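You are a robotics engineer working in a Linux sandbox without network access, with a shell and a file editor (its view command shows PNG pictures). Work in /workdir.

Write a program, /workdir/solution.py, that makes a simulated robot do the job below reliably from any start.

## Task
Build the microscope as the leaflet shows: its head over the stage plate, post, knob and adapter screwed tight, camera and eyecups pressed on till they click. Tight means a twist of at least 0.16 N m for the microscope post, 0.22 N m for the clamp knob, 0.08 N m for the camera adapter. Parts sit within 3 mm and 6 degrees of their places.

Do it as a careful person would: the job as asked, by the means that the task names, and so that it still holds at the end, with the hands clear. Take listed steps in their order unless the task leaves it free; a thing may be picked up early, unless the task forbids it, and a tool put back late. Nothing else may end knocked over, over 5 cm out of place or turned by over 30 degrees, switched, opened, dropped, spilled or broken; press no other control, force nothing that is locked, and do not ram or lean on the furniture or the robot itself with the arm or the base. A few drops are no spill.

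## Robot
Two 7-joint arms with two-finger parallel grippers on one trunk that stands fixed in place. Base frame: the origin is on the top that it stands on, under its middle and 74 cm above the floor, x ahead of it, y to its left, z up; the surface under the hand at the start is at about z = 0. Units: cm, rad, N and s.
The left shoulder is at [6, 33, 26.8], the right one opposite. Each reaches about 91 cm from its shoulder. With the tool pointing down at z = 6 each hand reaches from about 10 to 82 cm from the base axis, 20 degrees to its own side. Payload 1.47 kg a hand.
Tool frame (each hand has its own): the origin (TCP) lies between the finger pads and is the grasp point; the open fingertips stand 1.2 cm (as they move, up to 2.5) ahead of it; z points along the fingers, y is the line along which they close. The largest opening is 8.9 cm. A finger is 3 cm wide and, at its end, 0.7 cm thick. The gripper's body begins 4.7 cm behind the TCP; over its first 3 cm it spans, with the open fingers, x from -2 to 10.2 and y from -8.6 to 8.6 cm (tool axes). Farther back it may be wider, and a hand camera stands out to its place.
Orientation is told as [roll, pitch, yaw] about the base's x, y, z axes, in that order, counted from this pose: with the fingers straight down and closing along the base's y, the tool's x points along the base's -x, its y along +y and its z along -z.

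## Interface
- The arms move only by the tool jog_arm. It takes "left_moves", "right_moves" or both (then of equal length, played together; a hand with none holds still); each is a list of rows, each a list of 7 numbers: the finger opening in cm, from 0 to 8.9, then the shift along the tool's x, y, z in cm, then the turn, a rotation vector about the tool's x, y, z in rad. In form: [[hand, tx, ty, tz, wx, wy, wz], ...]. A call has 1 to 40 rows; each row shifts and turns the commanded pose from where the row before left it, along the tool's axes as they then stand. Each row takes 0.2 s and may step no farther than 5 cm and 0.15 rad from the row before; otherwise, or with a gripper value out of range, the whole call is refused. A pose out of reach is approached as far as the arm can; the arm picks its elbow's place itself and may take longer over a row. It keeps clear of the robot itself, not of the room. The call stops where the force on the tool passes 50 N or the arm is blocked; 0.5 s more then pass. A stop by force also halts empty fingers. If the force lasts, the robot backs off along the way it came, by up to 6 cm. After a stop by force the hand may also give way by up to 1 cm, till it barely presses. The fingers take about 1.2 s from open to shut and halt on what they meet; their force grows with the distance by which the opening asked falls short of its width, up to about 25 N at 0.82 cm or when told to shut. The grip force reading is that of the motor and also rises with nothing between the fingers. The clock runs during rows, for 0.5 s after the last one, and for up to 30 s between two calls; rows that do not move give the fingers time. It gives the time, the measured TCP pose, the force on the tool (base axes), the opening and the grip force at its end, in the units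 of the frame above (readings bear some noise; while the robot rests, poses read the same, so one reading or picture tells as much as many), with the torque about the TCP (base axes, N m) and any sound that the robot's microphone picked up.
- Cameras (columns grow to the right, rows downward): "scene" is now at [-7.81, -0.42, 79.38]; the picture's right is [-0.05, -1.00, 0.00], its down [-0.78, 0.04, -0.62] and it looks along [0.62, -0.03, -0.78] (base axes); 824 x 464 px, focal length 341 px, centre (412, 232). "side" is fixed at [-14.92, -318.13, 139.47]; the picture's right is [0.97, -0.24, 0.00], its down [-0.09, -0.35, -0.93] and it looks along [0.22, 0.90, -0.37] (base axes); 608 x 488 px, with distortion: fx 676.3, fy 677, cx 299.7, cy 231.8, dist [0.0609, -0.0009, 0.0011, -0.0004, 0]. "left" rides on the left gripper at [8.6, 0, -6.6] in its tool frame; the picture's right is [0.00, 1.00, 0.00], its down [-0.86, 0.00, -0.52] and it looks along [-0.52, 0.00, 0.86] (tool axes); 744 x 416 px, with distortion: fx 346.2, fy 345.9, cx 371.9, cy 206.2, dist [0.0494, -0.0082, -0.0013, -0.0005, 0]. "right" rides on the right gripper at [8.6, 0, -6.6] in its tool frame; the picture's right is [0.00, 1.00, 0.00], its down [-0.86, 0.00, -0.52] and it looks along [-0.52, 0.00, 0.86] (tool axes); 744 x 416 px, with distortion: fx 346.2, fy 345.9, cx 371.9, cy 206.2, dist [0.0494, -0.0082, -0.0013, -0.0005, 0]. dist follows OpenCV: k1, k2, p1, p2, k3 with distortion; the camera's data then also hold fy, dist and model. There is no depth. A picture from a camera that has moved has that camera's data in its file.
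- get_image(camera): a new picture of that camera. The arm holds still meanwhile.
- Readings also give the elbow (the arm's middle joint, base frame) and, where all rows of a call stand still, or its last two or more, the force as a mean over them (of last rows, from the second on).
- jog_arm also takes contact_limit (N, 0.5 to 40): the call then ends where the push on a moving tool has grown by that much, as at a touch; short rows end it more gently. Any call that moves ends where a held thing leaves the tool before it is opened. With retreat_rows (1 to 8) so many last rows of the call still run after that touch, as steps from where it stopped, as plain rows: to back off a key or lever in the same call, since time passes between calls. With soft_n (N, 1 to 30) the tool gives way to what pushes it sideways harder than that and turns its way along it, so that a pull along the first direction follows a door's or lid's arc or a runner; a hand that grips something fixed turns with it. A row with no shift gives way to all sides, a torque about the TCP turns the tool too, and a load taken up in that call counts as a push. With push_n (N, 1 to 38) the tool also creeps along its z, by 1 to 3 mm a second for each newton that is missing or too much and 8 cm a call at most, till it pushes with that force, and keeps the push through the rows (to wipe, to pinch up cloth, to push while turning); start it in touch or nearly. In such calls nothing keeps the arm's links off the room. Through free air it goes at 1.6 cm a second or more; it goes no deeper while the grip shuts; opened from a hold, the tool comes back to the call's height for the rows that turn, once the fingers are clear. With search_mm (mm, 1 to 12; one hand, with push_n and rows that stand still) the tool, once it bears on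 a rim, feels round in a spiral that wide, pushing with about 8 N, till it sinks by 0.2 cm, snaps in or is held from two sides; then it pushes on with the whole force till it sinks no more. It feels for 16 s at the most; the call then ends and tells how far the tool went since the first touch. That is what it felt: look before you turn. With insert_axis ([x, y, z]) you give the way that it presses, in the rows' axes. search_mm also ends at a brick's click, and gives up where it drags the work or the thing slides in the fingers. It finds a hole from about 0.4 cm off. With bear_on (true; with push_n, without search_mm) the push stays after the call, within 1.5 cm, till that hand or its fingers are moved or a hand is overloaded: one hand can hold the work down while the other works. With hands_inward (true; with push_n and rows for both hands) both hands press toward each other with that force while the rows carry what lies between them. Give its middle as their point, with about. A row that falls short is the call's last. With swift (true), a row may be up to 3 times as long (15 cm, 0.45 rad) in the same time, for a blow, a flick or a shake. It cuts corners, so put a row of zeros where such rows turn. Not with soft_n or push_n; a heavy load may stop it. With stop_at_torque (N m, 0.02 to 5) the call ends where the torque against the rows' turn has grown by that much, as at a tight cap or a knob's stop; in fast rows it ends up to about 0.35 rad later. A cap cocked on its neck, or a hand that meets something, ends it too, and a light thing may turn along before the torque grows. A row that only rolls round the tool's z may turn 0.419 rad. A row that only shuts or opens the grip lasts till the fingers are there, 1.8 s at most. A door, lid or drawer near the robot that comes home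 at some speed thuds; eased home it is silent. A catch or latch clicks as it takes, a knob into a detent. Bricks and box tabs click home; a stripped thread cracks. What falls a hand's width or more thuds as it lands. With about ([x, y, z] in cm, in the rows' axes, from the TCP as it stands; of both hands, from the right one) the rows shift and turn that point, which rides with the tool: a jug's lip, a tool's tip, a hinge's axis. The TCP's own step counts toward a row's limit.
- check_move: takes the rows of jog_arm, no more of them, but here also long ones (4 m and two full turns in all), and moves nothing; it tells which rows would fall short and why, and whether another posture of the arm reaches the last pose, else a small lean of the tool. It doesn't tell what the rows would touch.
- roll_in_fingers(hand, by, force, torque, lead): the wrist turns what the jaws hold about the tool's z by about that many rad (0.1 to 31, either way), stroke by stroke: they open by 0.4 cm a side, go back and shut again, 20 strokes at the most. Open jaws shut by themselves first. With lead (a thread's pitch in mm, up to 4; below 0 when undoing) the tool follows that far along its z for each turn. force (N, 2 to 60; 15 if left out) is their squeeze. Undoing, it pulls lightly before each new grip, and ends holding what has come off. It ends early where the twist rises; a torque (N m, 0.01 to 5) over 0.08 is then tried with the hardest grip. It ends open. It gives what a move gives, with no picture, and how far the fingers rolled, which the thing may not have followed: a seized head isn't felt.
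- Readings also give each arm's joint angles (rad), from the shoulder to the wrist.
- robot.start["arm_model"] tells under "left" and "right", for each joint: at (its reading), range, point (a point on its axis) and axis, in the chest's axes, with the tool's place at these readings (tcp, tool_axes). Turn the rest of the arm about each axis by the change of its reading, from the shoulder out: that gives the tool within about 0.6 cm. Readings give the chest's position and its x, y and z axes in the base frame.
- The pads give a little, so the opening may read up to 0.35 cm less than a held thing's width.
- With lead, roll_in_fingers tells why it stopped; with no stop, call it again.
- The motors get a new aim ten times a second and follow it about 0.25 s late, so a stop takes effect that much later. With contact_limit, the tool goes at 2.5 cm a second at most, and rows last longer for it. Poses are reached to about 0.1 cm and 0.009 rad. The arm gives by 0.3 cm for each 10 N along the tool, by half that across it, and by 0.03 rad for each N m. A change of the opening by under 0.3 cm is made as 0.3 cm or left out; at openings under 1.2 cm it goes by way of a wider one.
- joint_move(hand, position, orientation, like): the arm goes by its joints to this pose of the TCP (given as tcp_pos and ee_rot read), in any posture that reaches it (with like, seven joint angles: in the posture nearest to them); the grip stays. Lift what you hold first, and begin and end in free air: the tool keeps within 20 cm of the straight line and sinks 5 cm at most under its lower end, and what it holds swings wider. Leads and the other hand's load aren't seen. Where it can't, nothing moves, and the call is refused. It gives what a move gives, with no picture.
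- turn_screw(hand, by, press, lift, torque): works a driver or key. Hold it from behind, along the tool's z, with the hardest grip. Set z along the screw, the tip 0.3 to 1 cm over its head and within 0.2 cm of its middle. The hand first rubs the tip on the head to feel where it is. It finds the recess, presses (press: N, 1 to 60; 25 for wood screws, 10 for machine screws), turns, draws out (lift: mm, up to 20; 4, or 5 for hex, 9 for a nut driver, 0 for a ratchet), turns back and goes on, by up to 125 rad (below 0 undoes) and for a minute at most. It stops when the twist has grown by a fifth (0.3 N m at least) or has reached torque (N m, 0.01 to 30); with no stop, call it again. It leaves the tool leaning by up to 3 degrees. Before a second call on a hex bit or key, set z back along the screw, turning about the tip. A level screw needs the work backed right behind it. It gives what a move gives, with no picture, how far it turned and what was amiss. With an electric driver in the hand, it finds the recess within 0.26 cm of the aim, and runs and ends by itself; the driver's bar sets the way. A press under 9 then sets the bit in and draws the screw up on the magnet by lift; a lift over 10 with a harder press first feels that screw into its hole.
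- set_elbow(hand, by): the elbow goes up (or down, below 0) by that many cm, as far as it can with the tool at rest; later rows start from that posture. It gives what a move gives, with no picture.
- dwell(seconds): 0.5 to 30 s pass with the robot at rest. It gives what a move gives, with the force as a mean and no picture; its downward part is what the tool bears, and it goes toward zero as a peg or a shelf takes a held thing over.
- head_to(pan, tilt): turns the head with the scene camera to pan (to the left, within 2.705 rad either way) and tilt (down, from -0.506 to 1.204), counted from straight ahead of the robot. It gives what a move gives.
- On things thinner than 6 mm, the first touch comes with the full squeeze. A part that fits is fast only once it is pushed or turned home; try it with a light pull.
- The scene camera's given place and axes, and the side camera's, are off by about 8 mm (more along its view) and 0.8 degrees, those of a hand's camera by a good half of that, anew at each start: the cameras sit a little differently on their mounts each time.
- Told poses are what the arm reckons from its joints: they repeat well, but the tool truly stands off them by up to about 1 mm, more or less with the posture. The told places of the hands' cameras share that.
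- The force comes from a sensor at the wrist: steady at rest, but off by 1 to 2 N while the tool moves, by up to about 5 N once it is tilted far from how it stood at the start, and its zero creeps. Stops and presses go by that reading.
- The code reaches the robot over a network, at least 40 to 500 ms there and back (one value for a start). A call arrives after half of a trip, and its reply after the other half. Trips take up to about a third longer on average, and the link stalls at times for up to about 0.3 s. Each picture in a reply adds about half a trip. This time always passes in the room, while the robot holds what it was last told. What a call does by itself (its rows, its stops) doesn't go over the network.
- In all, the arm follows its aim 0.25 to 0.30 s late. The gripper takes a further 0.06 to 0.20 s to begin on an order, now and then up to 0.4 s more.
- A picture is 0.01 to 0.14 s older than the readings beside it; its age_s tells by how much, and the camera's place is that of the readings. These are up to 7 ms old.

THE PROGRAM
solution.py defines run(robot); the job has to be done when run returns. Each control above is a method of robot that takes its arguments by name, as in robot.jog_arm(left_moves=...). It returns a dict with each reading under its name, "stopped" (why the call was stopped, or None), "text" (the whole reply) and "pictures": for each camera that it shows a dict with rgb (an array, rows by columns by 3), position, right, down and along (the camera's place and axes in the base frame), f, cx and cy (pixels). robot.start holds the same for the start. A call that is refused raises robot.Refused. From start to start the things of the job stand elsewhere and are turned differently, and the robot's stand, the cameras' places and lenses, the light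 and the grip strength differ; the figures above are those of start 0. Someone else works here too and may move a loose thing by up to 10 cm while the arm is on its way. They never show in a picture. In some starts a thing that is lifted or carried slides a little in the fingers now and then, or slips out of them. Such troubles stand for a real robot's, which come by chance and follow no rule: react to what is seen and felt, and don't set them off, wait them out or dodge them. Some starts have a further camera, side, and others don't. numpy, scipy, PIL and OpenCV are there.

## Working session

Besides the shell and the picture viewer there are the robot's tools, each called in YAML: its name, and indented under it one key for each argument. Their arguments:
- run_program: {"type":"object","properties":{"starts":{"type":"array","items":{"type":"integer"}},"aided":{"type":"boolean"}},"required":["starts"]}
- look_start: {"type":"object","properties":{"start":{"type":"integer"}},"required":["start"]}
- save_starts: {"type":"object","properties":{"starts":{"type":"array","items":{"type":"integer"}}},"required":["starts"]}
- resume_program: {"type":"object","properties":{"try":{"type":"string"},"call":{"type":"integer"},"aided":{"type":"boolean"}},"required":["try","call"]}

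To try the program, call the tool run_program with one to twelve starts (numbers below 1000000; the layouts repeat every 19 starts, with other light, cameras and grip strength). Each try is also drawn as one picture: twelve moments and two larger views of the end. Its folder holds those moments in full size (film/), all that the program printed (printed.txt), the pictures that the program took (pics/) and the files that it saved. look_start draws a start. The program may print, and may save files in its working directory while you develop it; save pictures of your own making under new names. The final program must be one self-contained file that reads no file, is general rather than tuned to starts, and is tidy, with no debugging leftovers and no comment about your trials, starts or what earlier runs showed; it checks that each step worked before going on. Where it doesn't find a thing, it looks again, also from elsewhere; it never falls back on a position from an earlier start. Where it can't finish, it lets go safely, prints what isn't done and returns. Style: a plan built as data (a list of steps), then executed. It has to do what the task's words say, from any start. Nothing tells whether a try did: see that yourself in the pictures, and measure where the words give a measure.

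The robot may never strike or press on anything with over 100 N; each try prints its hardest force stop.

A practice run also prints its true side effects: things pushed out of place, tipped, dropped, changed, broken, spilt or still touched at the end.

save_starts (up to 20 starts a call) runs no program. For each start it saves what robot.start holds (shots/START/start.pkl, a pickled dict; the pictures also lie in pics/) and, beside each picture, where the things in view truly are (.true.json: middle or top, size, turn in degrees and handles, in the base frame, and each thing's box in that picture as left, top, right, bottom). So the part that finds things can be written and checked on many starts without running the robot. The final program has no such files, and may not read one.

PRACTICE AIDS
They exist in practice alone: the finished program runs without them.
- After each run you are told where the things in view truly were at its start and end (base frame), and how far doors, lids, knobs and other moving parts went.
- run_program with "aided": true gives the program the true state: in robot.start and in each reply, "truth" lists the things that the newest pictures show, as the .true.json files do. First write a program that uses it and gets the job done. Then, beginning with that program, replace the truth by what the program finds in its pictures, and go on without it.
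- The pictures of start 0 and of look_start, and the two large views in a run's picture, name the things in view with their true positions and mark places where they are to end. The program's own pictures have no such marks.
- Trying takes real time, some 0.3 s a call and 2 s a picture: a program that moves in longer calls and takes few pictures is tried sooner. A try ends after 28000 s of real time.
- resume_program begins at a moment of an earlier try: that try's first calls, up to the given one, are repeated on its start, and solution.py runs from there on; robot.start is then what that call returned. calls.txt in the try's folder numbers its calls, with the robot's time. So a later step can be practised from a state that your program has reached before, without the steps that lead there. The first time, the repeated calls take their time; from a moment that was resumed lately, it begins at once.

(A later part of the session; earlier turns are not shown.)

```bash
cd /workdir && cat src/f_survey.py; python3 dev/n.py 39_121 | head -120
```

```text
# ---------------------------------------------------------------- finding things

MAT_COLOUR = np.array([0.425, 0.68, 0.535])
SEEN, WELL_SEEN, PLAINLY_SEEN = 0.2, 0.32, 0.52


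def white_of(views):
    """How a camera reads white, judged by the green mat, since white itself may be overexposed."""
    rgb = np.vstack([view.raw[::2, ::2].reshape(-1, 3) for view in views]).astype(float)
    green = (rgb[:, 1] > 1.25 * rgb[:, 0]) & (rgb[:, 1] > 1.08 * rgb[:, 2]) & (rgb[:, 1] > 30)
    return np.percentile(rgb[green], 80, axis=0) / MAT_COLOUR if green.sum() > 200 else np.percentile(rgb, 90, axis=0)


def seek_base(views, low, high, cell):
    """The rough pose of the white base on its green mat, with a score."""
    pattern = [block('green', (-14, 14), (-16, 16), (0, MAT_TOP)), *Thing('base', pose(Z * MAT_TOP)).solids()]
    score, T = Chart(views, low, high, cell).seek(pattern, np.arange(-0.3, 0.31, 0.05), 1)[0]
    return score, shifted(T, Z * MAT_TOP)


def calibrate(hand, views, base):
    """Finds how the hand's camera really sits, and the base's pose, from views of the base."""
    hand.white = white_of(views)
    for view in views:
        view.set_white(hand.white)
    base = seek_base(views, base[:2, 3] - 20, base[:2, 3] + 20, 0.3)[1]
    prior = np.array([0.4, 0.4, 0.4, 0.01, 0.01, 0.01, 1, 1, 0.05, 1e-3, 1e-3, 0.03])
    values, strength = np.zeros(12), 0.0
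    for reach in (14, 9, 5, 3, 2):
        outlines = outlines_of(views, MODELS['base'], nudged(base, values[6:]))
        for outline in outlines:
            outline.search(nudged(base, values[6:]), reach)

        def slips(guess):
            return [o.slip(nudged(base, guess[6:]), nudged(o.view.told, guess[:6])) for o in outlines]

        values = settle(outlines, slips, max(0.7, reach / 2), prior / 2, values)
        strength = support(outlines, slips(values))
        hand.mount = nudged(np.eye(4), values[:6])
        for view in views:
            view.set_mount(hand.mount)
    return nudged(base, values[6:]), strength


def resting(kind, axes):
    """The pose at the origin in which a model that is turned by `axes` stands on z = 0."""
    points = hull_points(kind) @ np.transpose(axes)
    return pose(-np.r_[(points.min(0) + points.max(0))[:2] / 2, points[:, 2].min()], axes)


def usual_rests(kind):
    """How a part lies when it is laid out."""
    if kind == 'lamp':
        return [resting(kind, spin(X * s * PI / 2 - s * X * 0.04)) for s in (-1, 1)]
    if kind == 'post':
        return [shifted(resting(kind, spin(Y * PI / 2)), Z * 0.45)]
    return [resting(kind, np.eye(3))]


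@cache
def all_rests(kind):
    """How a part may lie after a fall: on any face of its hull that has the centre of mass over it."""
    volumes = [s.half[2] * (np.prod(s.half[:2]) - np.prod(s.half[:2] - s.wall) * bool(s.wall)) for s in MODELS[kind]]
    faces = -ConvexHull(hull_points(kind) - np.average([s.T[:3, 3] for s in MODELS[kind]], 0, volumes)).equations
    faces = faces[np.argsort(faces[:, 3])]
    ups, heights, found = faces[:, :3], faces[:, 3], []
    for up in ups[(heights[:, None] * ups @ ups.T <= heights + 1e-4).all(1)]:
        up = np.array([-math.hypot(*up[:2]), 0, up[2]]) if kind in ROUND else up
        if all(up @ other < 0.95 for other in found) and (up[2] > -0.99 or kind not in (*ENDS_ALIKE, 'lamp', 'post')):
            found.append(up)
    return [resting(kind, swing(up, Z)) for up in found]


def useful_rests(thing):
    """How a part may be put down, the best for a new grip first: upright, or for a lamp on its side. Last, as it is."""
    best = Y * math.copysign(1, thing.T[2, 1]) if thing.kind == 'lamp' else Z
    return [*sorted(all_rests(thing.kind), key=lambda rest: -rest[2, :3] @ best), resting(thing.kind, thing.T[:3, :3])]


def freedom_on_ground(kind, T, shift, lift, tilt, turn):
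    """The motions of a part at rest that a fit may use, as columns in the part's own axes."""
    back, middle = T[:3, :3].T, Thing(kind, np.eye(4)).middle()
    columns = [np.r_[back @ v, 0, 0, 0] for v in (X * shift, Y * shift, Z * lift)]
    for v in (X * tilt, Y * tilt, Z * turn):
        about = back @ v * ((1, 1, 0) if kind in ROUND else 1)
        columns.append(np.r_[np.cross(middle, about), about])
    return np.transpose(columns)


def fit_loose(views, kind, T, others, reaches=(8, 4, 2), shift=0.6):
    return fit(views, MODELS[kind], T, freedom_on_ground(kind, T, shift, 0.25, 0.1, 0.2), others, reaches)


def leanings(bench, kind, T):
    """The pose T of a part and, if it is a small one over a step in the ground, that pose tipped down the step."""
    points = apply(T, hull_points(kind))
    heights = bench.ground(points[:, :2] + np.array([(0.6, 0.6), (-0.6, -0.6)])[:, None]).mean(0)
    uphill, middle, poses = unit(np.r_[(heights - heights.mean()) @ points[:, :2], 0]), pose(points.mean(0)), [T]
    for lean in (0.15, 0.3) if np.ptp(heights) and np.ptp(points[:, :2], axis=0).max() < 8 else ():
        leaning = middle @ turned(np.cross(uphill, Z) * lean) @ inverse(middle) @ T
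        corners = apply(leaning, hull_points(kind))
        poses.append(shifted(leaning, Z * (bench.ground(corners[:, :2]) - corners[:, 2]).max()))
    return poses


@cache
def skin(kind):
    """Points spread over a model's surface, with their outward normals and their colours."""
    def distances(points):
        return np.array([s.distance(points) for s in MODELS[kind]])

    corners = hull_points(kind)
    points = np.random.default_rng(0).uniform(corners.min(0) - 0.5, corners.max(0) + 0.5, (20000, 3))
    points = points[np.abs(distances(points).min(0) - 0.25) < 0.1][:160]
    apart = distances(points)
    normals = unit(np.stack([distances(points + 0.01 * axis).min(0) - apart.min(0) for axis in (X, Y, Z)], -1))
    colours = np.array([COLOURS.index(s.colour) for s in MODELS[kind]])[apart.argmin(0)]
    return points - normals * apart.min(0)[:, None], normals, colours


def likeness(view, shares, kind, poses):
    """For each pose, how well a picture shows a part's colours on it and lacks them just outside its outline."""
    points, normals, colours = skin(kind)
    eyes = np.einsum('nij,ni->nj', poses[:, :3, :3], view.eye - poses[:, :3, 3])
    facing, score = unit(eyes) @ normals.T, 0.0
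    for out, weights, gain in ((-0.1, ramp(facing, 0, 0.5), 1.0), (0.35, ramp(np.abs(facing), 0.4, 0.1), -0.5)):
        pixels = np.clip(view.project(carried(points + out * normals, poses)), 0, view.size - 1).astype(int)
        weights = weights / np.sqrt(np.bincount(colours)[colours])
        shown = shares[colours, pixels[..., 1], pixels[..., 0]]
        score = score + gain * (weights * shown).sum(1) / (weights.sum(1) + 0.1)
    return score


def tumbled_poses(bench, shares, kind, place):
    """Some unlike poses around a place in which a part, leaning in any way, matches its colours in some views.

    `shares` maps each view to its colours. A swarm of poses is shaken less and less, and each time those that match
    best and lie lowest are kept.
    """
    rng, middle = np.random.default_rng(0), Thing(kind, np.eye(4)).middle()
    rests = np.array(all_rests(kind))[rng.integers(len(all_rests(kind)), size=1200), :3, :3]
    axes, at = spin(np.outer(rng.uniform(-PI, PI, len(rests)), Z)) @ rests, np.tile(place * (1, 1, 0), (len(rests), 1))
    for shake in (1.0, 0.8, 0.6, 0.45, 0.3, 0.2, 0.12, 0.08):
        axes = spin(rng.normal(0, 0.35 * shake, at.shape)) @ axes
        at = at + rng.normal(0, shake, at.shape) * (1.2, 1.2, 0.8)
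        poses = np.tile(np.eye(4), (len(at), 1, 1))
        poses[:, :3, :3], poses[:, :3, 3] = axes, at - axes @ middle
        points = carried(skin(kind)[0][:60], poses)
        rise = np.maximum((bench.ground(points[..., :2]) - points[..., 2]).max(1) - 0.15, 0)
        at[:, 2], poses[:, 2, 3] = at[:, 2] + rise, poses[:, 2, 3] + rise
        match = np.mean([likeness(view, share, kind, poses) for view, share in shares.items()], 0)
        order = np.argsort(0.035 * at[:, 2] - match)
        marks = (axes[:, :, 2] if kind in ROUND else axes.reshape(-1, 9))[order[:300]]
        rivals = np.tril(np.linalg.norm(marks[:, None] - marks, axis=-1) < 0.6, -1).sum(1)
        kept = np.repeat(order[:300][rivals < 8][:50], 10)
        axes, at = axes[kept], at[kept]
    return poses[order[:300][rivals == 0][:4]]


def shows_mark(view, kind, T, others):
    """1 where a view shows the dark hole under a knob or the grey disc on a camera at pose T, -1 where it lacks."""
    end = T if kind == 'knob' else T @ pose(3.8 * Z, spin(X * PI))
    sight = end[:3, 3] - view.eye
    if unit(sight) @ end[:3, 2] < 0.3 or first_hit(others, view.eye, unit(sight)[None])[0] < np.linalg.norm(sight):
        return 0
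    rings = view.project(apply(end, [[spin(Z * k * PI / 4) @ X * radius for k in range(8)] for radius in (0.15, 1.15)]))
    middle, face = view.read(view.rgb, rings)[..., 0].mean(1)
    marked = middle < 0.55 * face if kind == 'knob' else view.read(view.colour[BLUE], rings[1]).mean() < 0.5
    return 1 if marked else -1


def right_end_up(thing, views, others):
    """A part's pose, or that pose turned end for end if the part is round and the views show it so."""
    kind, body = thing.kind, max(MODELS[thing.kind], key=lambda s: s.half.prod()).T
    poses = [thing.T, thing.T @ body @ turned(X * PI) @ inverse(body)]
    if kind in ENDS_ALIKE:
        return max(poses, key=lambda T: T[2, 2])
    if kind in ('knob', 'camera') and (thing.upset or thing.T[2, 2] < 0.95):
        return max(poses, key=lambda T: sum(shows_mark(view, kind, T, others) for view in views) + 0.5 * T[2, 2])
    if kind not in ROUND or thing.T[2, 2] > 0.95:
        return thing.T
    fits = [fit_loose(views, kind, T, others) for T in poses]
    worth = [strength * sum(likeness(view, view.colour, kind, T[None])[0] for view in views) for T, strength in fits]
    return fits[1][0] if worth[1] > 1.05 * worth[0] else thing.T


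def overlap(a, b):
    """How deep two things reach into each other, narrow hollows counted as filled."""
    return max(-clearance([s.filled() for s in two.solids()], carried(model_balls(one.kind), one.T[None]),
                          model_balls(one.kind)[:, 3])[0] for one, two in ((a, b), (b, a)))


def hidden_share(view, thing, others=()):
    """How much of a thing lies outside a view or behind the fingers or other solids."""
    points = apply(thing.T, hull_points(thing.kind)[::5])
    depth = first_hit([*view.screens, *others], view.eye, unit(points - view.eye))[0]
    return np.mean(~view.inside(view.project(points), 10) | (depth < np.linalg.norm(points - view.eye, axis=1) - 0.5))


def best_views(views, thing, others, count=3):
    """The views that show a thing nearest and most fully."""
    return sorted(views, key=lambda view: np.linalg.norm(thing.middle() - view.eye)
                  * (1 + 4 * hidden_share(view, thing, others)))[:count]


def seek_part(bench, chart, kind, known, fallen):
    """How well a part is seen at its likeliest place that no known thing takes up, and its fitted pose there.

    It lies as it was laid out, unless it has `fallen`.
    """
    found, count = [], 6 if fallen else 4
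    for rest in usual_rests(kind) + all_rests(kind) * fallen:
        solids = [s.moved(rest) for s in MODELS[kind]]
        upright = kind in ROUND and abs(rest[2, 2]) > 0.9
        for score, T in chart.seek(solids, [0.0] if upright else np.arange(36) * PI / 18, 3 * count):
            found.append((score, Thing(kind, T @ rest)))
    found.sort(key=lambda f: -f[0])
    others = [s for thing in known for s in thing.solids()]

    def is_free(thing, depth=0.8, among=known):
        return all(overlap(thing, other) < depth for other in among)

    def try_out(score, views, start, reaches=(6, 3, 2)):
        T, strength = fit_loose(views, kind, start, others, reaches)
        strength *= ramp(np.mean([hidden_share(view, Thing(kind, T), others) for view in views]), 0.8, 0.35)
        if is_free(Thing(kind, T), among=[o for o in known if o.built or o.kind == kind or strength < WELL_SEEN]):
            fitted.append((strength * max(score, 0) ** 0.5 * (1.15 if T[2, 2] > 0.95 else 1), strength, T))

    likeliest = list(islice((f for f in found if is_free(f[1])), count))
    fitted = [(0.0, 0.0, (likeliest or found)[0][1].T)]
    for score, thing in likeliest:
        for start in leanings(bench, kind, thing.T):
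            try_out(score, best_views(chart.views, thing, others), start)
    places = []
    for score, thing in found:
        if not fallen or len(places) == 4 or max(fitted, key=lambda f: f[0])[1] > PLAINLY_SEEN:
            break
        if all(np.linalg.norm(thing.middle() - place) > 3 for place in places) and is_free(thing, 2.0):
            places.append(thing.middle())
            views = best_views(chart.views, thing, others)
            for start in tumbled_poses(bench, {view: chart.colours[view] for view in views}, kind, thing.middle()):
                try_out(score, views, start, (8, 6, 4, 3, 2))
    return max(fitted, key=lambda f: f[0])[1:]


def find_part(bench, chart, kind, known, upset=False):
    """Seeks a part as it was laid out, and in any pose if that fails or it is known to be upset."""
    laid = (-1.0, None) if upset else seek_part(bench, chart, kind, known, False)
    if laid[0] >= WELL_SEEN + 0.1 * (kind == 'lamp'):
        return laid
    fallen = seek_part(bench, chart, kind, known, True)
    return fallen if fallen[0] > laid[0] + 0.08 else laid


def find_leaflet(views, mat):
    """How well the easel is seen at its likeliest place behind the mat, and its pose there."""
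    chart = Chart(views, (5, -55), (mat[0, 3] - 5, 50), 0.6)
    behind = chart.grid[..., 0] < mat[0, 3] - 23.5
    fits = [fit(views, MODELS['leaflet'], T, freedom_on_ground('leaflet', T, 3, 0.01, 0.001, 0.1), (), (20, 10, 5, 2))
            for _, T in chart.seek(MODELS['leaflet'], np.arange(-0.5, 0.51, 0.035), 4, 3, behind)]
    return max(fits, key=lambda f: f[1])[::-1]
[36] == stage plate t 90.20
[36] leg stage plate 3.01 left 0 0.00 [52.14 1.77 2.3 ] True
[42] leg stage plate 3.07 left 0 0.00 [52.14 1.77 2.3 ] True
[51] load stage plate [0.08 0.02 0.1 ] [-0.01 -0.03 0. ] sight 0.11 0.73
[54] load stage plate [-0. -0. -0.] [-0. -0. 0.] sight 0.09 0.64
[55] == stage plate hover t 141.80
[56] load stage plate [-0. -0.01 -0.01] [-0. 0. -0.] sight 0.06 0.43
[56] sight [-0.08 0.12 0.02] 0.47
   x 1
[59] press [ 0. -0. 0.29] [-0.7 0.8 3.6] 5.75
[60] search [0.42 0.89 0.35] [ 1.1 -2.3 8.5] 5.75
[62] load stage plate [-0.01 -0. -0.01] [-0. 0.01 0. ] sight 0.12 0.50
[62] sight [-0.06 0.13 0.02] 0.51
   x 1
[65] press [-0.07 -0.12 0.3 ] [-0.1 0.8 4.2] 5.75
[66] search [-0.03 1.09 0.36] [ 1.3 -1.4 6.9] 5.75
[67] TROUBLE the stage plate does not go in None ['', '']
[71] load stage plate [-0.02 0.01 -0.02] [ 0. 0.01 -0. ] sight 0.17 0.64
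[74] put down [ 0.04 -0.02 -0.38] [-0.4 0.1 1.9]
[80] leg stage plate 3.06 left 0 0.00 [52.11 1.75 2.31] True
[84] leg stage plate 3.55 left 0 0.00 [52.11 1.75 2.31] True
[92] load stage plate [-0.04 0.05 0.19] [ 0.01 -0.03 0. ] sight 0.31 0.58
[95] load stage plate [0. 0.02 0. ] [0.01 0. 0. ] sight 0.16 0.62
[96] == stage plate hover t 218.10
[97] load stage plate [0.01 0. 0.01] [ 0. -0. 0.] sight 0.14 0.52
[97] sight [-0.03 0.05 -0. ] 0.54
[97] sight [-0.03 0.05 -0. ] 0.53
[100] press [-0.07 -0.06 0.27] [-0.6 0.1 2.9] 5.75
[101] search [-0.05 -0.02 0.29] [ 6.9 -1.6 5.6] 5.73
[103] load stage plate [-0.04 -0.02 -0.05] [0. 0.04 0. ] sight 0.16 0.42
[103] sight [-0.03 0.06 -0.01] 0.48
   x 1
[106] press [-0.14 -0.01 0.27] [-1.7 0.8 4.2] 5.73
[107] search [-0.1 -0.02 0.24] [-0.8 2.3 13.7] 5.73
[113] seated stage plate [-0.01 -0.06 -0.01] [-0.89 -0.2 0. ] 0.61
[113] == left lamp t 270.10
[113] leg lamp 7.60 right 7 0.00 [51.99 8.29 2.33] True
[120] leg lamp 8.06 right 7 0.00 [51.99 8.29 2.33] True
[129] load lamp [0.04 0. 0.05] [-0. -0.04 0. ] sight -0.02 0.58
[132] load lamp [ 0.08 -0. 0.1 ] [-0. -0.03 0. ] sight -0.07 0.36
[133] == left lamp hover t 318.50
[134] load lamp [0.02 0. 0.03] [-0. -0.02 0. ] sight -0.11 0.38
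[134] sight [-0.01 -0.11 -0.07] 0.54
[134] sight [-0.01 -0.11 -0.07] 0.56
[137] press [ 0.04 -0.19 1.39] [-0.1 -1.6 3.2] 1.20
[138] search it sank and bears again, or is held from two sides; the commanded pose is now the measured one [ 0.02 0.02 -0.23] [-1.3 -1.5 2.4] 1.20
[140] leg lamp 1.31 right 1 1.00 [51.99 8.29 2.33] True
[144] leg lamp 1.30 left 1 1.00 [51.99 8.29 2.33] True
[150] leg lamp 1.31 left 1 1.00 [51.99 8.29 2.33] True
[160] load lamp [ 0.01 -0.01 0.02] [ 0.01 0.01 -0. ] sight -0.07 0.48
[162] load lamp [-0.01 0.01 -0.01] [-0. 0.02 0. ] sight -0.12 0.37
[163] == left lamp hover t 379.30
[164] load lamp [-0. 0.01 -0. ] [-0. 0. 0.] sight -0.08 0.37
[164] sight [ 0.09 -0.05 -0.02] 0.64
[164] sight [ 0.1 -0.05 -0.02] 0.75
[167] press [-0.01 0.1 1.42] [-1.1 0.1 3.7] 1.77
[168] search it sank and bears again, or is held from two sides; the commanded pose is now the measured one [-0.56 -0.24 0.48] [-0.3 -0.2 -0.6] 1.77
[174] seated left lamp [-0.12 0.05 -0.09] [-0.54 0.44 -0.33] 0.07
[174] TROUBLE not seated
[174] leg lamp 1.17 right 0 1.00 [52.05 8.14 2.38] True
[187] seek lamp [[-0.04 -0.66 0.75] / [52.52 12.51 0.87]] 0.55
[191] leg lamp 18.27 left 166 8.00 [47.55 29.1 1.83] False
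[198] leg lamp 18.31 left 166 8.00 [47.55 29.1 1.83] False
[206] load lamp [-0.03 0.03 -0.04] [-0.01 -0.01 0. ] sight -0.10 0.55
[209] load lamp [0.01 0.03 0.01] [-0. 0. -0.] sight -0.10 0.54
[212] put down [-0.02 -0.06 -0.04] [-0.8 -0.7 2.7]
[214] leg lamp 20.51 right 166 9.68 [ 31.22 -41.27 1.01] False
[221] seek lamp [[-0.89 0.26 0.38] / [47.51 28.62 1.12]] 0.51
[221] leg lamp 16.57 left 166 7.00 [47.55 29.1 1.83] False
[227] leg lamp 16.46 left 166 7.00 [47.55 29.1 1.83] False
[236] load lamp [-0.07 0.04 -0.09] [-0.01 0.03 0. ] sight -0.00 0.60
[238] load lamp [-0. -0.01 -0. ] [-0. 0. 0.] sight 0.05 0.61
[241] put down [ 0.07 0.08 -0.25] [-0.8 -0.5 2.5]
[243] leg lamp 20.51 right 166 9.68 [ 31.22 -41.27 1.01] False
[250] seek lamp [[-0.89 0.24 0.39] / [47.57 28.83 1.12]] 0.48
[250] leg lamp 16.54 left 166 7.00 [47.55 29.1 1.83] False
[256] leg lamp 16.48 left 166 7.00 [47.55 29.1 1.83] False
[264] load lamp [-0.03 0.05 -0.04] [-0. 0. -0.] sight -0.13 0.63
[266] load lamp [ 0. -0.01 0. ] [-0. -0. 0.] sight -0.05 0.63
[269] put down [ 0. -0.02 -0.32] [-1.2 -0.2 2.5]
[271] leg lamp 20.51 right 166 9.68 [ 31.22 -41.27 1.01] False
[278] seek lamp [[-0.88 0.28 0.38] / [47.53 28.68 1.17]] 0.47
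[278] leg lamp 16.54 left 166 7.00 [47.55 29.1 1.83] False
[284] leg lamp 16.41 left 166 7.00 [47.55 29.1 1.83] False
[292] load lamp [-0.01 0.05 -0.01] [-0. 0. -0.] sight -0.06 0.61
[294] load lamp [ 0.01 -0.01 0.01] [-0. -0. 0.] sight 0.01 0.63
[297] put down [ 0.02 -0.02 -0.26] [-1.2 -0.4 2.4]
[299] leg lamp 20.51 right 166 9.68 [ 31.22 -41.27 1.01] False
[306] seek lamp [[-0.89 0.26 0.38] / [47.54 28.8 1.09]] 0.50
[306] leg lamp 16.67 left 166 7.00 [47.55 29.1 1.83] False
[312] leg lamp 16.44 left 166 7.00 [47.55 29.1 1.83] False
[320] load lamp [0.01 0.05 0.01] [-0. 0. -0.] sight -0.06 0.62
[322] load lamp [ 0. -0.01 0. ] [-0. -0. 0.] sight -0.00 0.61
[325] put down [ 0.02 0.01 -0.32] [-1.6 -0.2 2.6]
[327] leg lamp 20.51 right 166 9.68 [ 31.22 -41.27 1.01] False
[334] seek lamp [[-0.89 0.24 0.38] / [47.56 28.91 1.11]] 0.47
[334] leg lamp 16.77 left 166 7.00 [41.32 32.69 1.83] False
[340] leg lamp 16.39 left 166 7.00 [47.55 29.1 1.83] False
[348] load lamp [0.01 0.05 0.02] [-0. 0.01 -0. ] sight -0.04 0.64
[350] load lamp [ 0. -0.01 0. ] [-0. -0. 0.] sight 0.00 0.61
[353] put down [ 0.1 0.01 -0.3 ] [-1.5 -0.3 3. ]
[355] leg lamp 20.51 right 166 9.68 [ 31.22 -41.27 1.01] False
[362] seek lamp [[-0.89 0.25 0.38] / [47.6 28.84 1.15]] 0.49
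[362] leg lamp 16.50 left 166 7.00 [47.55 29.1 1.83] False
[368] leg lamp 16.42 left 166 7.00 [47.55 29.1 1.83] False
[376] load lamp [-0.02 0.05 -0.02] [-0.01 0. 0. ] sight -0.01 0.59
[378] load lamp [ 0. -0.01 0. ] [-0. -0. 0.] sight 0.03 0.62
[381] put down [-0.04 -0.03 -0.26] [-1. -0.3 2.3]
[383] leg lamp 20.51 right 166 9.68 [ 31.22 -41.27 1.01] False
[390] seek lamp [[-0.89 0.25 0.39] / [47.45 28.76 1.1 ]] 0.52
[390] leg lamp 16.60 left 166 7.00 [47.55 29.1 1.83] False
[396] leg lamp 16.43 left 166 7.00 [47.55 29.1 1.83] False
[404] load lamp [-0.03 0.05 -0.03] [-0.01 0. 0. ] sight -0.02 0.61
[406] load lamp [ 0.01 -0.01 0.01] [-0. -0. 0.] sight 0.02 0.61
[409] put down [ 0.03 -0.02 -0.32] [-1.7 -0.2 2.9]
[411] leg lamp 20.51 right 166 9.68 [ 31.22 -41.27 1.01] False
[418] seek lamp [[-0.89 0.25 0.38] / [47.52 28.82 1.11]] 0.52
[418] leg lamp 16.57 left 166 7.00 [47.55 29.1 1.83] False
[424] leg lamp 16.47 left 166 7.00 [47.55 29.1 1.83] False
[432] load lamp [0.05 0.05 0.06] [-0.01 0.01 0. ] sight -0.10 0.60
```

```bash
cd /workdir && cat src/d_arms.py src/e_bench.py
```

```text
# ---------------------------------------------------------------- arms and hands

CAMERA_MOUNT = pose((8.6, 0, -6.6), np.array([[0, 1, 0], [-0.8556, 0, -0.5176], [-0.5176, 0, 0.8556]]).T)
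WIDE_OPEN = 8.9
ARM_ROOM = 1.0


class Trouble(Exception):
    """A move or a check did not come out as it should."""


class NoWay(Trouble):
    """A hand can't get where it should."""


class Lost(Trouble):
    """A part is nowhere to be seen, or lies where no hand can take it."""


def fingertip(opening):
    """How far the fingertips stand ahead of the TCP; they swing on links 5.5 cm long."""
    return math.sqrt(5.5 ** 2 - (opening / 2 - 0.893) ** 2) - 3.0


def finger_solids(opening):
    """What the fingers hide from their own camera, in the tool's frame."""
    tip, half = fingertip(opening), opening / 2
    return [block('black', (-1.55, 1.55), sorted((s * (half - 0.03), s * (half + thick))), (tip - back, tip - front))
            for s in (-1, 1) for thick, front, back in ((0.75, -0.05, 1.3), (1.35, 1.2, 3.6), (3.0, 3.6, 7.0))]


def gripper_balls(opening):
    """Rows of x, y, z and radius that fill the gripper, in the tool's frame."""
    tip, half = fingertip(opening), opening / 2
    balls = [(9.1, 0, -7.9, 2.0), (6.6, 0, -10.1, 0.8), (5, 0, -11.2, 0.8), (0, 0, -6.7, 2.1), (0, 0, -17, 4.0)]
    for s in (-1, 1):
        balls += [(x, s * (half + 0.33), tip - back, 0.33)
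                  for x in np.linspace(-1.2, 1.2, 5) for back in (0.3, 0.9, 1.5, 2.2, 2.9, 3.5)]
        balls += [(x, s * (half + 0.7), tip - back, 0.6) for x in (-0.8, 0, 0.8) for back in (1.8, 2.7, 3.6)]
        balls += [(x, s * (half + 1.1), tip - back, 0.9) for x in (-0.7, 0.7) for back in (4.4, 5.8)]
        balls += [(0, s * (half + out), tip - back, 1.0) for out, back in ((2.1, 5.4), (3.1, 6.3), (4.2, 7.1))]
        balls += [(x, s * y, -5.4, 0.85) for x in (-1.2, 1.2) for y in (0.7, 2.3, 4.0)]
        balls += [(0, s * 3, -6.8, 2.2), (0, s * 2.2, -10, 3.1), (0, s * 1.5, -13.5, 3.8), (0, s * 4.2, -16.8, 1.3),
                  (-4.3, s * 0.9, -9.7, 2.3)]
    return np.array(balls)


@cache
def model_balls(kind):
    """Small balls on a model's rims and along its solids."""
    balls = []
    for s in MODELS[kind]:
        radius = min(0.4, s.half.min())
        if radius > 0.05:
            ring = s.outline(radius)[::3 if s.corner else 1]
            for z in np.linspace(-1, 1, 2 + int(s.half[2])) * (s.half[2] - radius):
                balls.append(np.c_[apply(s.T, np.c_[ring, np.full(len(ring), z)]), np.full(len(ring), radius)])
    return np.vstack(balls)


def carried(balls, poses):
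    """The balls' middles for each of the poses."""
    return balls[:, :3] @ poses[:, :3, :3].transpose(0, 2, 1) + poses[:, None, :3, 3]


def clearance(solids, points, radii, enough=3.0):
    """For each row of balls, the smallest gap to any solid, or `enough` if that is less."""
    gaps = np.full(len(points), enough)
    low, high = (points - radii[:, None]).min(1), (points + radii[:, None]).max(1)
    for solid in solids:
        middle, reach = solid.T[:3, 3], np.abs(solid.T[:3, :3]) @ solid.half
        rows = np.maximum(low - middle - reach, middle - reach - high).max(1) < np.maximum(gaps, 0)
        if rows.any():
            gaps[rows] = np.minimum(gaps[rows], (solid.distance(points[rows]) - radii).min(1))
    return gaps


class Arm:
    """The kinematics and the bulk of one arm."""

    def __init__(self, start, side):
        model = start['arm_model'][side]
        chest = pose(start['chest position'], np.array(start['chest axes']).T)
        self.at, self.limits = np.array(model['at']), np.array(model['range'])
        self.points, self.axes = apply(chest, model['point']), unit(np.array(model['axis']) @ chest[:3, :3].T)
        self.rest = chest @ pose(model['tcp'], np.array(model['tool_axes']).T)
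        self.cross = np.array([np.cross(axis, np.eye(3)).T for axis in self.axes])
        P, A, down = self.points, self.axes, self.rest[:3, 2]
        upper, fore = unit(P[2] - P[1]), A[4] * np.sign(A[4] @ (P[4] - P[3]))
        shoulder_in, elbow_in, wrist_in = A[[1, 3, 5]] * (1 if side == 'right' else -1)
        housing = [P[1] + 7.6 * shoulder_in + s * 1.9 * np.cross(A[1], upper) for s in (-1, 1)]
        # Each stretch of the arm: its link, its two ends and its radius.
        stretches = [(0, P[1] - 22 * Z, P[1], 6.3), (1, P[1] + 3 * shoulder_in, P[1], 5.8),
                     *((1, edge - 2 * upper, edge + 12 * upper, 4.0) for edge in housing),
                     (1, P[1] + 4 * shoulder_in + 12 * upper, P[1] + 12.5 * upper, 5.5),
                     (2, P[1] + 15 * upper, P[1] + 22 * upper, 5.3),
                     (2, P[3] + 2.5 * elbow_in, P[3] - 6 * elbow_in, 5.5),
                     (3, P[4] - 33 * fore - 5 * elbow_in, P[4] - 26 * fore, 5.5),
                     (3, P[4] - 26 * fore, P[4] - 14 * fore, 4.8),
                     (4, P[4] - 13 * fore, P[4] - 6 * fore - 5.5 * wrist_in, 4.4),
                     (4, P[4] - 6 * wrist_in, P[4] + wrist_in, 4.4), (5, P[4], P[6] - 9.7 * down, 4.5),
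                     (5, P[6] - 11 * down, P[6] - 4 * down, 4.3)]
        balls = [(link, *middle, radius) for link, a, b, radius in stretches
                 for middle in np.linspace(a, b, 1 + math.ceil(1.3 * np.linalg.norm(b - a) / radius))]
        self.links, self.balls = np.array(balls)[:, 0].astype(int), np.array(balls)[:, 1:]

    def frames(self, joints):
        """How each link has moved from its pose at the start, for each row of joint angles."""
        turn = (np.atleast_2d(joints) - self.at)[..., None, None]
        own = np.tile(np.eye(4), (len(turn), 7, 1, 1))
        own[..., :3, :3] += np.sin(turn) * self.cross + (1 - np.cos(turn)) * (self.cross @ self.cross)
        own[..., :3, 3] = self.points - np.einsum('nkij,kj->nki', own[..., :3, :3], self.points)
        for k in range(1, 7):
            own[:, k] = own[:, k - 1] @ own[:, k]
        return own

    def tools(self, joints):
        return self.frames(joints)[:, 6] @ self.rest

    def bulk(self, joints):
        frames = self.frames(joints)[:, self.links]
        return np.einsum('nmij,mj->nmi', frames[..., :3, :3], self.balls[:, :3]) + frames[..., :3, 3]

    def berth(self, joints):
        """A few thick rods around the arm and its gripper in a posture."""
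        frames, shoulder = self.frames(joints)[0], self.points[1]
        elbow, wrist = apply(frames[2], self.points[3]), apply(frames[4], self.points[4])
        tool = frames[6] @ self.rest
        return [rod('white', shoulder * (1, 1, 0), shoulder + 14 * Z, 14.5), rod('white', shoulder, elbow, 11.0),
                rod('white', elbow, wrist, 11.0), rod('white', apply(tool, -30 * Z), apply(tool, 5 * Z), 13.0)]

    def solve(self, tools, seeds=None):
        """Joint angles with the elbow up for each tool pose, and whether they reach it."""
        if seeds is None:
            wrist = tools[:, :3, 3] - 22 * tools[:, :3, 2] - self.points[1]
            joints = np.tile([0, 0.3, 0, 1.6, 0, 1.2, 0], (len(tools), 1))
            joints[:, 0] = np.arctan2(wrist[:, 1], wrist[:, 0]) * np.sign(self.axes[0, 2])
            now = self.tools(joints)[:, :3, :3]
            twist = now.transpose(0, 2, 1) @ tools[:, :3, :3]
            roll = np.arctan2(twist[:, 1, 0] - twist[:, 0, 1], twist[:, 0, 0] + twist[:, 1, 1])
            joints[:, 6] = roll * np.sign(self.axes[6] @ self.rest[:3, 2])
        else:
            joints = np.array(np.broadcast_to(seeds, (len(tools), 7)))
        error, busy = np.zeros(len(tools)), np.arange(len(tools))
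        for _ in range(30):
            frames = self.frames(joints[busy])
            now = frames[:, 6] @ self.rest
            axes = np.einsum('nkij,kj->nki', frames[..., :3, :3], self.axes)
            points = np.einsum('nkij,kj->nki', frames[..., :3, :3], self.points) + frames[..., :3, 3]
            jacobian = np.concatenate([np.cross(axes, now[:, None, :3, 3] - points) / 20, axes], 2)
            jacobian[:, 2] = 0
            miss = np.c_[(tools[busy, :3, 3] - now[:, :3, 3]) / 20,
                         spin_vector(tools[busy, :3, :3] @ now[:, :3, :3].transpose(0, 2, 1))]
            normal = jacobian.transpose(0, 2, 1) @ jacobian + 1e-3 * np.eye(6)
            step = (jacobian @ np.linalg.solve(normal, miss[..., None]))[..., 0]
            joints[busy] += step / np.maximum(1, np.abs(step).max(1, keepdims=True) / 0.5)
            joints[busy, 3] = np.clip(joints[busy, 3], 0.55, 2.9)
            error[busy] = np.linalg.norm(miss, axis=1)
            busy = busy[error[busy] > 2e-4]
            if not len(busy):
                break
        if seeds is None:
            joints[:, [4, 6]] = wrapped(joints[:, [4, 6]])
        within = ((joints > self.limits[:, 0] + 0.08) & (joints < self.limits[:, 1] - 0.08)).all(1)
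        return joints, within & (error < 2e-3)


class Hand:
    """One arm's gripper and camera.

    `readings` is shared by both hands and holds the robot's latest reply; `bias` shifts what this arm reckons so that
    it agrees with the other arm; `berth` is the room that the arm takes up when it is parked.
    """

    def __init__(self, robot, side, readings):
        self.robot, self.side, self.readings = robot, side, readings
        self.arm = Arm(robot.start, side)
        self.outward = 1 if side == 'left' else -1
        self.mount, self.white = np.eye(4), np.full(3, 180.0)
        self.bias, self.correction = np.zeros(3), np.eye(4)
        self.opening, self.loose_opening = WIDE_OPEN, WIDE_OPEN
        self.load, self.grip, self.load_width, self.least_width = None, None, 0.0, 0.0
        self.sounds, self.berth = '', []

    def reading(self, name):
        return np.array(self.readings[f'{self.side}_{name}'], float)

    @property
    def joints(self):
        return self.reading('joint angles')

    @property
    def width(self):
        return float(np.clip(self.reading('grip_width'), 0, WIDE_OPEN))

    @property
    def heard_click(self):
        return 'snap' in self.sounds or 'click' in self.sounds

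    @property
    def told(self):
        return pose(self.reading('tcp_pos'), Rotation.from_euler('xyz', self.reading('ee_rot')).as_matrix() @ TOOL_DOWN)

    @property
    def T(self):
        """The tool's pose in the frame that this hand's camera measures in."""
        return self.correction @ self.told

    def call(self, control, **arguments):
        try:
            reply = getattr(self.robot, control)(**arguments)
        except self.robot.Refused as refusal:
            raise NoWay(f'{control} was refused: {refusal}') from refusal
        self.readings.update(reply)
        self.sounds += str(reply.get('heard', ''))
        return reply

    def check_load(self):
        """Shut fingers tell a loss by their width; with a gentle hold, the robot's word is needed."""
        gently_held_and_gone = self.opening > 0 and 'left the tool' in (self.readings['stopped'] or '')
        if self.load and (self.width < self.least_width or gently_held_and_gone):
            raise Trouble(f'the {self.load.kind} has slipped')

    def look(self):
        picture = self.call('get_image', camera=self.side)['pictures'][self.side]
        view = View(picture, self.mount, self.white, self.bias)
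        view.tool = view.told @ inverse(CAMERA_MOUNT)
        view.screens = [s.moved(view.tool) for s in finger_solids(self.width)]
        self.correction = view.tool @ inverse(self.told)
        return view

    def rows(self, way, stride=2.5, here=None):
        """The rows of jog_arm that take the tool straight through the poses of `way`."""
        rows, here = [], self.T if here is None else here
        for goal in way:
            distance, angle = gap(here, goal)
            count = max(1, math.ceil(max(distance / stride, angle / min(0.12, 0.1 * stride))))
            stops = [between(here, goal, k / count) for k in range(count + 1)]
            for a, b in zip(stops, stops[1:]):
                step = inverse(a) @ b
                rows.append([self.opening, *map(float, step[:3, 3]), *map(float, spin_vector(step[:3, :3]))])
            here = goal
        return rows

    def jog(self, rows, **options):
        """Plays rows; returns why they were stopped, or None."""
        for first in range(0, len(rows), 40):
            stopped = self.call('jog_arm', **{f'{self.side}_moves': rows[first:first + 40]}, **options)['stopped']
            self.check_load()
            if stopped:
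                return stopped
        return None

    def move(self, *way, stride=2.5, **options):
        return self.jog(self.rows(way, stride), **options)

    def still(self, count=1):
        return [[self.opening, 0, 0, 0, 0, 0, 0]] * count

    def press(self, direction, force, rows=3, **options):
        """Creeps along a direction of the base frame until the tool pushes with the force."""
        return self.jog(self.still(rows), push_n=force, insert_axis=(self.T[:3, :3].T @ direction).tolist(), **options)

    def set_opening(self, opening):
        if abs(opening - self.opening) > 0.05:
            self.opening = float(opening)
            self.jog(self.still())

    def swing_to(self, joints, splits=3):
        """Goes by the joints to a posture; a swing that is refused is made in two halves."""
        tool = self.arm.tools(joints)[0]
        angles = Rotation.from_matrix(tool[:3, :3] @ TOOL_DOWN).as_euler('xyz')
        self.correction = pose(self.bias)
        try:
            stopped = self.call('joint_move', hand=self.side, position=tool[:3, 3].tolist(),
                                orientation=angles.tolist(), like=[float(q) for q in joints])['stopped']
        except NoWay:
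            if not splits:
                raise
            for posture in ((self.joints + joints) / 2, joints):
                self.swing_to(posture, splits - 1)
            return
        self.check_load()
        if stopped:
            raise Trouble(stopped)

# ---------------------------------------------------------------- the bench and ways across it

WALL_FROM_MAT = 58.0
TRAVEL_ROOM, LEAST_ROOM = 2.0, 1.05
SWIVEL = np.array([0.6, 0, -0.6, 0, 0, 0, 0])
DETOURS = tuple(product((2, 12), (-14, 14), (3, 14)))


class Bench:
    """What is known to stand on the bench and around it, and where the hands can go."""

    def __init__(self, hands):
        self.hands, self.things, self.room, self.unseen = hands, [], [], []
        self.built = {}

    def set_room(self, mat):
        """The bench top, the head camera's mast, and the wall with its switch box to the left of the mat."""
        self.room = [block('white', (-30, 120), (-120, 120), (-20, 0)), block('black', (-25, 1), (-5, 5), (0, 90)),
                     block('white', (-110, 100), (WALL_FROM_MAT, 90), (0, 120), T=mat),
                     block('white', (-27, 25), (WALL_FROM_MAT - 5, 90), (36, 70), T=mat)]

    def all(self, kind):
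        return [thing for thing in self.things if thing.kind == kind]

    def one(self, kind):
        return self.all(kind)[0]

    def loose(self, kind=None):
        parts = [thing for thing in self.things if thing.kind in GRIPS and not thing.built]
        return [part for part in parts if kind in (None, part.kind)]

    def seat_of(self, step):
        return self.built[step.host].T @ step.seat

    def riders(self, name):
        """A built part and all that sits on it."""
        return [self.built[name], *(thing for step in PLAN if isinstance(step, Step) and step.host == name
                                    and step.name in self.built for thing in self.riders(step.name))]

    def other(self, hand):
        return self.hands[self.hands[0] is hand]

    def solids(self, but=()):
        loads = [hand.load for hand in self.hands]
        return [s for thing in self.things if thing not in but and thing not in loads for s in thing.solids()]

    def ground(self, xy):
        """The height of what a small thing would rest on at xy: the bench, the mat or the base."""
        points, height = np.concatenate([xy, np.zeros_like(xy[..., :1])], -1), 0.0
        for kind, half, top in (('mat', MAT_HALF, MAT_TOP), ('base', (11, 8.5), MAT_TOP + BASE_TOP)):
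            for thing in self.all(kind):
                height = np.where((np.abs(apply(inverse(thing.T), points)[..., :2]) < half).all(-1), top, height)
        return height

    def gripper_room(self, tools, opening, but=(), extra=()):
        balls = gripper_balls(opening)
        solids = [*self.solids(but), *extra, *self.room, *self.unseen]
        return clearance(solids, carried(balls, tools), balls[:, 3])

    def load_room(self, kind, poses, but=()):
        balls = model_balls(kind)
        return clearance([*self.solids(but), *self.room, *self.unseen], carried(balls, poses), balls[:, 3])

    def arm_room(self, hand, joints, extra=()):
        """How clear the links are of the room, of their own pedestal and of things, beyond a margin."""
        arm = hand.arm
        moving, bulk = arm.links > 0, arm.bulk(joints)
        solids = [*self.solids(), *self.room, *self.unseen, *extra]
        room = clearance(solids, bulk[:, moving], arm.balls[moving, 3], 6.0)
        pedestal = rod('white', arm.points[1] * (1, 1, 0), arm.points[1] + 4 * Z, 9.0)
        balls = gripper_balls(WIDE_OPEN)
        own = clearance([pedestal, *extra], carried(balls, arm.tools(joints)), balls[:, 3], 6.0)
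        return np.minimum(room, own) - ARM_ROOM

    def mutual_room(self, hand, joints):
        """How clear this arm is of the other one, beyond a margin."""
        other, balls = self.other(hand), gripper_balls(WIDE_OPEN)
        balls = np.vstack([balls[balls[:, 3] >= 1], [(0, y, 0, 2.5) for y in (-4, 0, 4)]])
        mine, theirs = (np.concatenate([h.arm.bulk(q), carried(balls, h.arm.tools(q))], 1)
                        for h, q in ((hand, joints), (other, other.joints)))
        radii = np.r_[hand.arm.balls[:, 3], balls[:, 3]]
        gaps = np.linalg.norm(mine[:, :, None] - theirs[0], axis=-1) - radii[:, None] - radii
        return gaps.min((1, 2)) - 3.0

    def travel_room(self, hand, joints):
        """For each posture: how clear the arm is of the other one, and how clear its links, gripper and load are."""
        tools = hand.arm.tools(joints)
        rooms = [self.mutual_room(hand, joints), self.arm_room(hand, joints) + 1, self.gripper_room(tools, hand.width)]
        if hand.load:
            rooms.append(self.load_room(hand.load.kind, tools @ inverse(hand.grip)))
        return np.transpose(rooms)

    def route(self, hand, goal, room, gain, detours=()):
        """Postures through which the joints can go straight to the posture `goal` with so much room.

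        Where an end is tight, that room must grow by `gain` for each cm away from it.
        """
        start, arm = hand.joints, hand.arm
        ends = np.array([start, goal])
        tools = arm.tools(ends)
        lifts = [(0, 0, 8), (0, 0, 16), (-6, 0, 14), (-10, 0, 24), (0, 0, 26), *detours]
        raised, reached = arm.solve(np.array([shifted(T, lift) for T in tools for lift in lifts]),
                                    np.repeat(ends, len(lifts), 0))
        high = [[share * start[0] + (1 - share) * goal[0], -0.1, 0, 1.7, 0, 1.5, roll]
                for share in (0, 0.5, 1) for roll in (start[6], goal[6])]
        nodes = np.vstack([ends, raised[reached], high])
        end_room = np.minimum(self.travel_room(hand, ends) - 0.3, room)
        cost = np.linalg.norm((nodes[:, None] - nodes) * (1.5, 1.5, 1, 1.2, 0.6, 0.6, 0.3), axis=-1) + 0.3
        passed = set()

        def passable(i, j):
            count = 3 + int(np.abs((nodes[j] - nodes[i]) * (2, 2, 1, 1.5, 1, 1, 0.5)).sum() / 0.06)
            postures = np.linspace(nodes[i], nodes[j], count)
            away = np.linalg.norm(arm.tools(postures)[:, None, :3, 3] - tools[:, :3, 3], axis=-1)
            wanted = np.minimum((end_room + gain * np.maximum(away[..., None] - 1, 0)).min(1), room)
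            return (self.travel_room(hand, postures) >= wanted).all()

        while True:
            lengths, previous = shortest_path(np.where(np.isfinite(cost), cost, 0), indices=0, return_predecessors=True)
            if not np.isfinite(lengths[1]):
                return None
            path = [1]
            while path[0]:
                path.insert(0, previous[path[0]])
            for i, j in zip(path, path[1:]):
                if (i, j) not in passed and not passable(i, j):
                    cost[i, j] = cost[j, i] = np.inf
                    break
                passed.add((i, j))
            else:
                return nodes[path]

    def travel(self, hand, goal):
        """Takes a hand to the posture `goal`; False, with no move, where there is no way."""
        if self.mutual_room(hand, goal)[0] < 0:
            return False
        wishes = ((TRAVEL_ROOM, 0.25), (TRAVEL_ROOM, 0.03), (LEAST_ROOM, 0.03), (LEAST_ROOM, 0.03, DETOURS))
        routes = (self.route(hand, goal, *wish) for wish in wishes)
        route = next((route for route in routes if route is not None), None)
        if route is None:
            return False
        for a, b in zip(route, route[1:]):
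            hops = math.ceil(np.abs((b - a) * (1, 1, 1, 1, 0.8, 0.8, 0.3)).max() / 0.9 - 0.02)
            for posture in np.linspace(a, b, hops + 1)[1:]:
                hand.swing_to(posture)
        return True

    def postures(self, hand, tools, seeds=None):
        """Joint angles for each tool pose and how awkward they are; inf where the arm can't take the pose.

        Without seeds, the elbow leans inward where that gives a cramped arm more room.
        """
        q, reached = hand.arm.solve(tools, seeds)
        room = self.arm_room(hand, q, self.other(hand).berth)
        cost = (ramp(room, 3, 0) + 2 * ramp(q[:, 3], 1.1, 0.55) + 3 * ramp(np.abs(q[:, 5]), 0.6, 0.15)
                + 2 * ramp(np.abs(q[:, [4, 6]]), 2.3, 3.0).sum(1) + 0.3 * np.abs(q[:, 4]) + 0.1 * np.abs(q[:, 6]))
        cost = np.where(reached & (room > 0), cost, np.inf)
        cramped = np.flatnonzero(reached & (room < 1.0) & (q[:, 0] < 0.5))
        if seeds is None and len(cramped):
            leaning, other_cost = self.postures(hand, tools[cramped], q[cramped] + SWIVEL)
            better = other_cost < cost[cramped]
            q[cramped[better]], cost[cramped[better]] = leaning[better], other_cost[better]
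        return q, cost

    def go_to_any(self, hand, tools, costs=0.0):
        """Takes a hand to the handiest of several tool poses; returns its index, or None if none can be reached."""
        tools = np.asarray(tools)
        joints, cost = self.postures(hand, tools)
        room = self.travel_room(hand, joints).min(1)
        cost = cost + costs + 0.25 * np.abs(joints - hand.joints).sum(1) + 8 * ramp(room, TRAVEL_ROOM, LEAST_ROOM)
        cost[room < LEAST_ROOM] = np.inf
        for index in np.argsort(cost)[:6]:
            if np.isfinite(cost[index]) and self.travel(hand, joints[index]):
                return index
        return None

    def park(self, hand):
        """Takes a hand up and as far out to its own side as there is room."""
        side = min(42.0, self.one('mat').T[1, 3] + 38) if hand.outward > 0 else 50.0
        places = np.array([(33, side, 42), (38, side - 4, 46), (30, side - 9, 48), (30, 29, 48), (30, 24, 48)])
        tools = [pose(place * (1, hand.outward, 1), spin(Z * yaw) @ TOOL_DOWN)
                 for place in places for yaw in np.arange(8) * PI / 4]
        if self.go_to_any(hand, tools, np.repeat([0, 2, 4, 6, 8], 8)) is None:
            raise NoWay(f'the {hand.side} hand finds no way aside')
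        hand.berth = hand.arm.berth(hand.joints)

    def give_way_to(self, hand):
        """Parks the other hand; if this one hinders that, it is parked first."""
        try:
            self.park(self.other(hand))
        except NoWay:
            self.park(hand)
            self.park(self.other(hand))


def vantage(target, distance, heading, dip):
    """The tool pose from which the hand's camera looks at a target along a heading, dipped below the level."""
    along = spin(Z * heading) @ spin(Y * dip) @ X
    right = spin(Z * heading) @ Y
    return pose(target - distance * along, np.c_[right, np.cross(along, right), along]) @ inverse(CAMERA_MOUNT)
```

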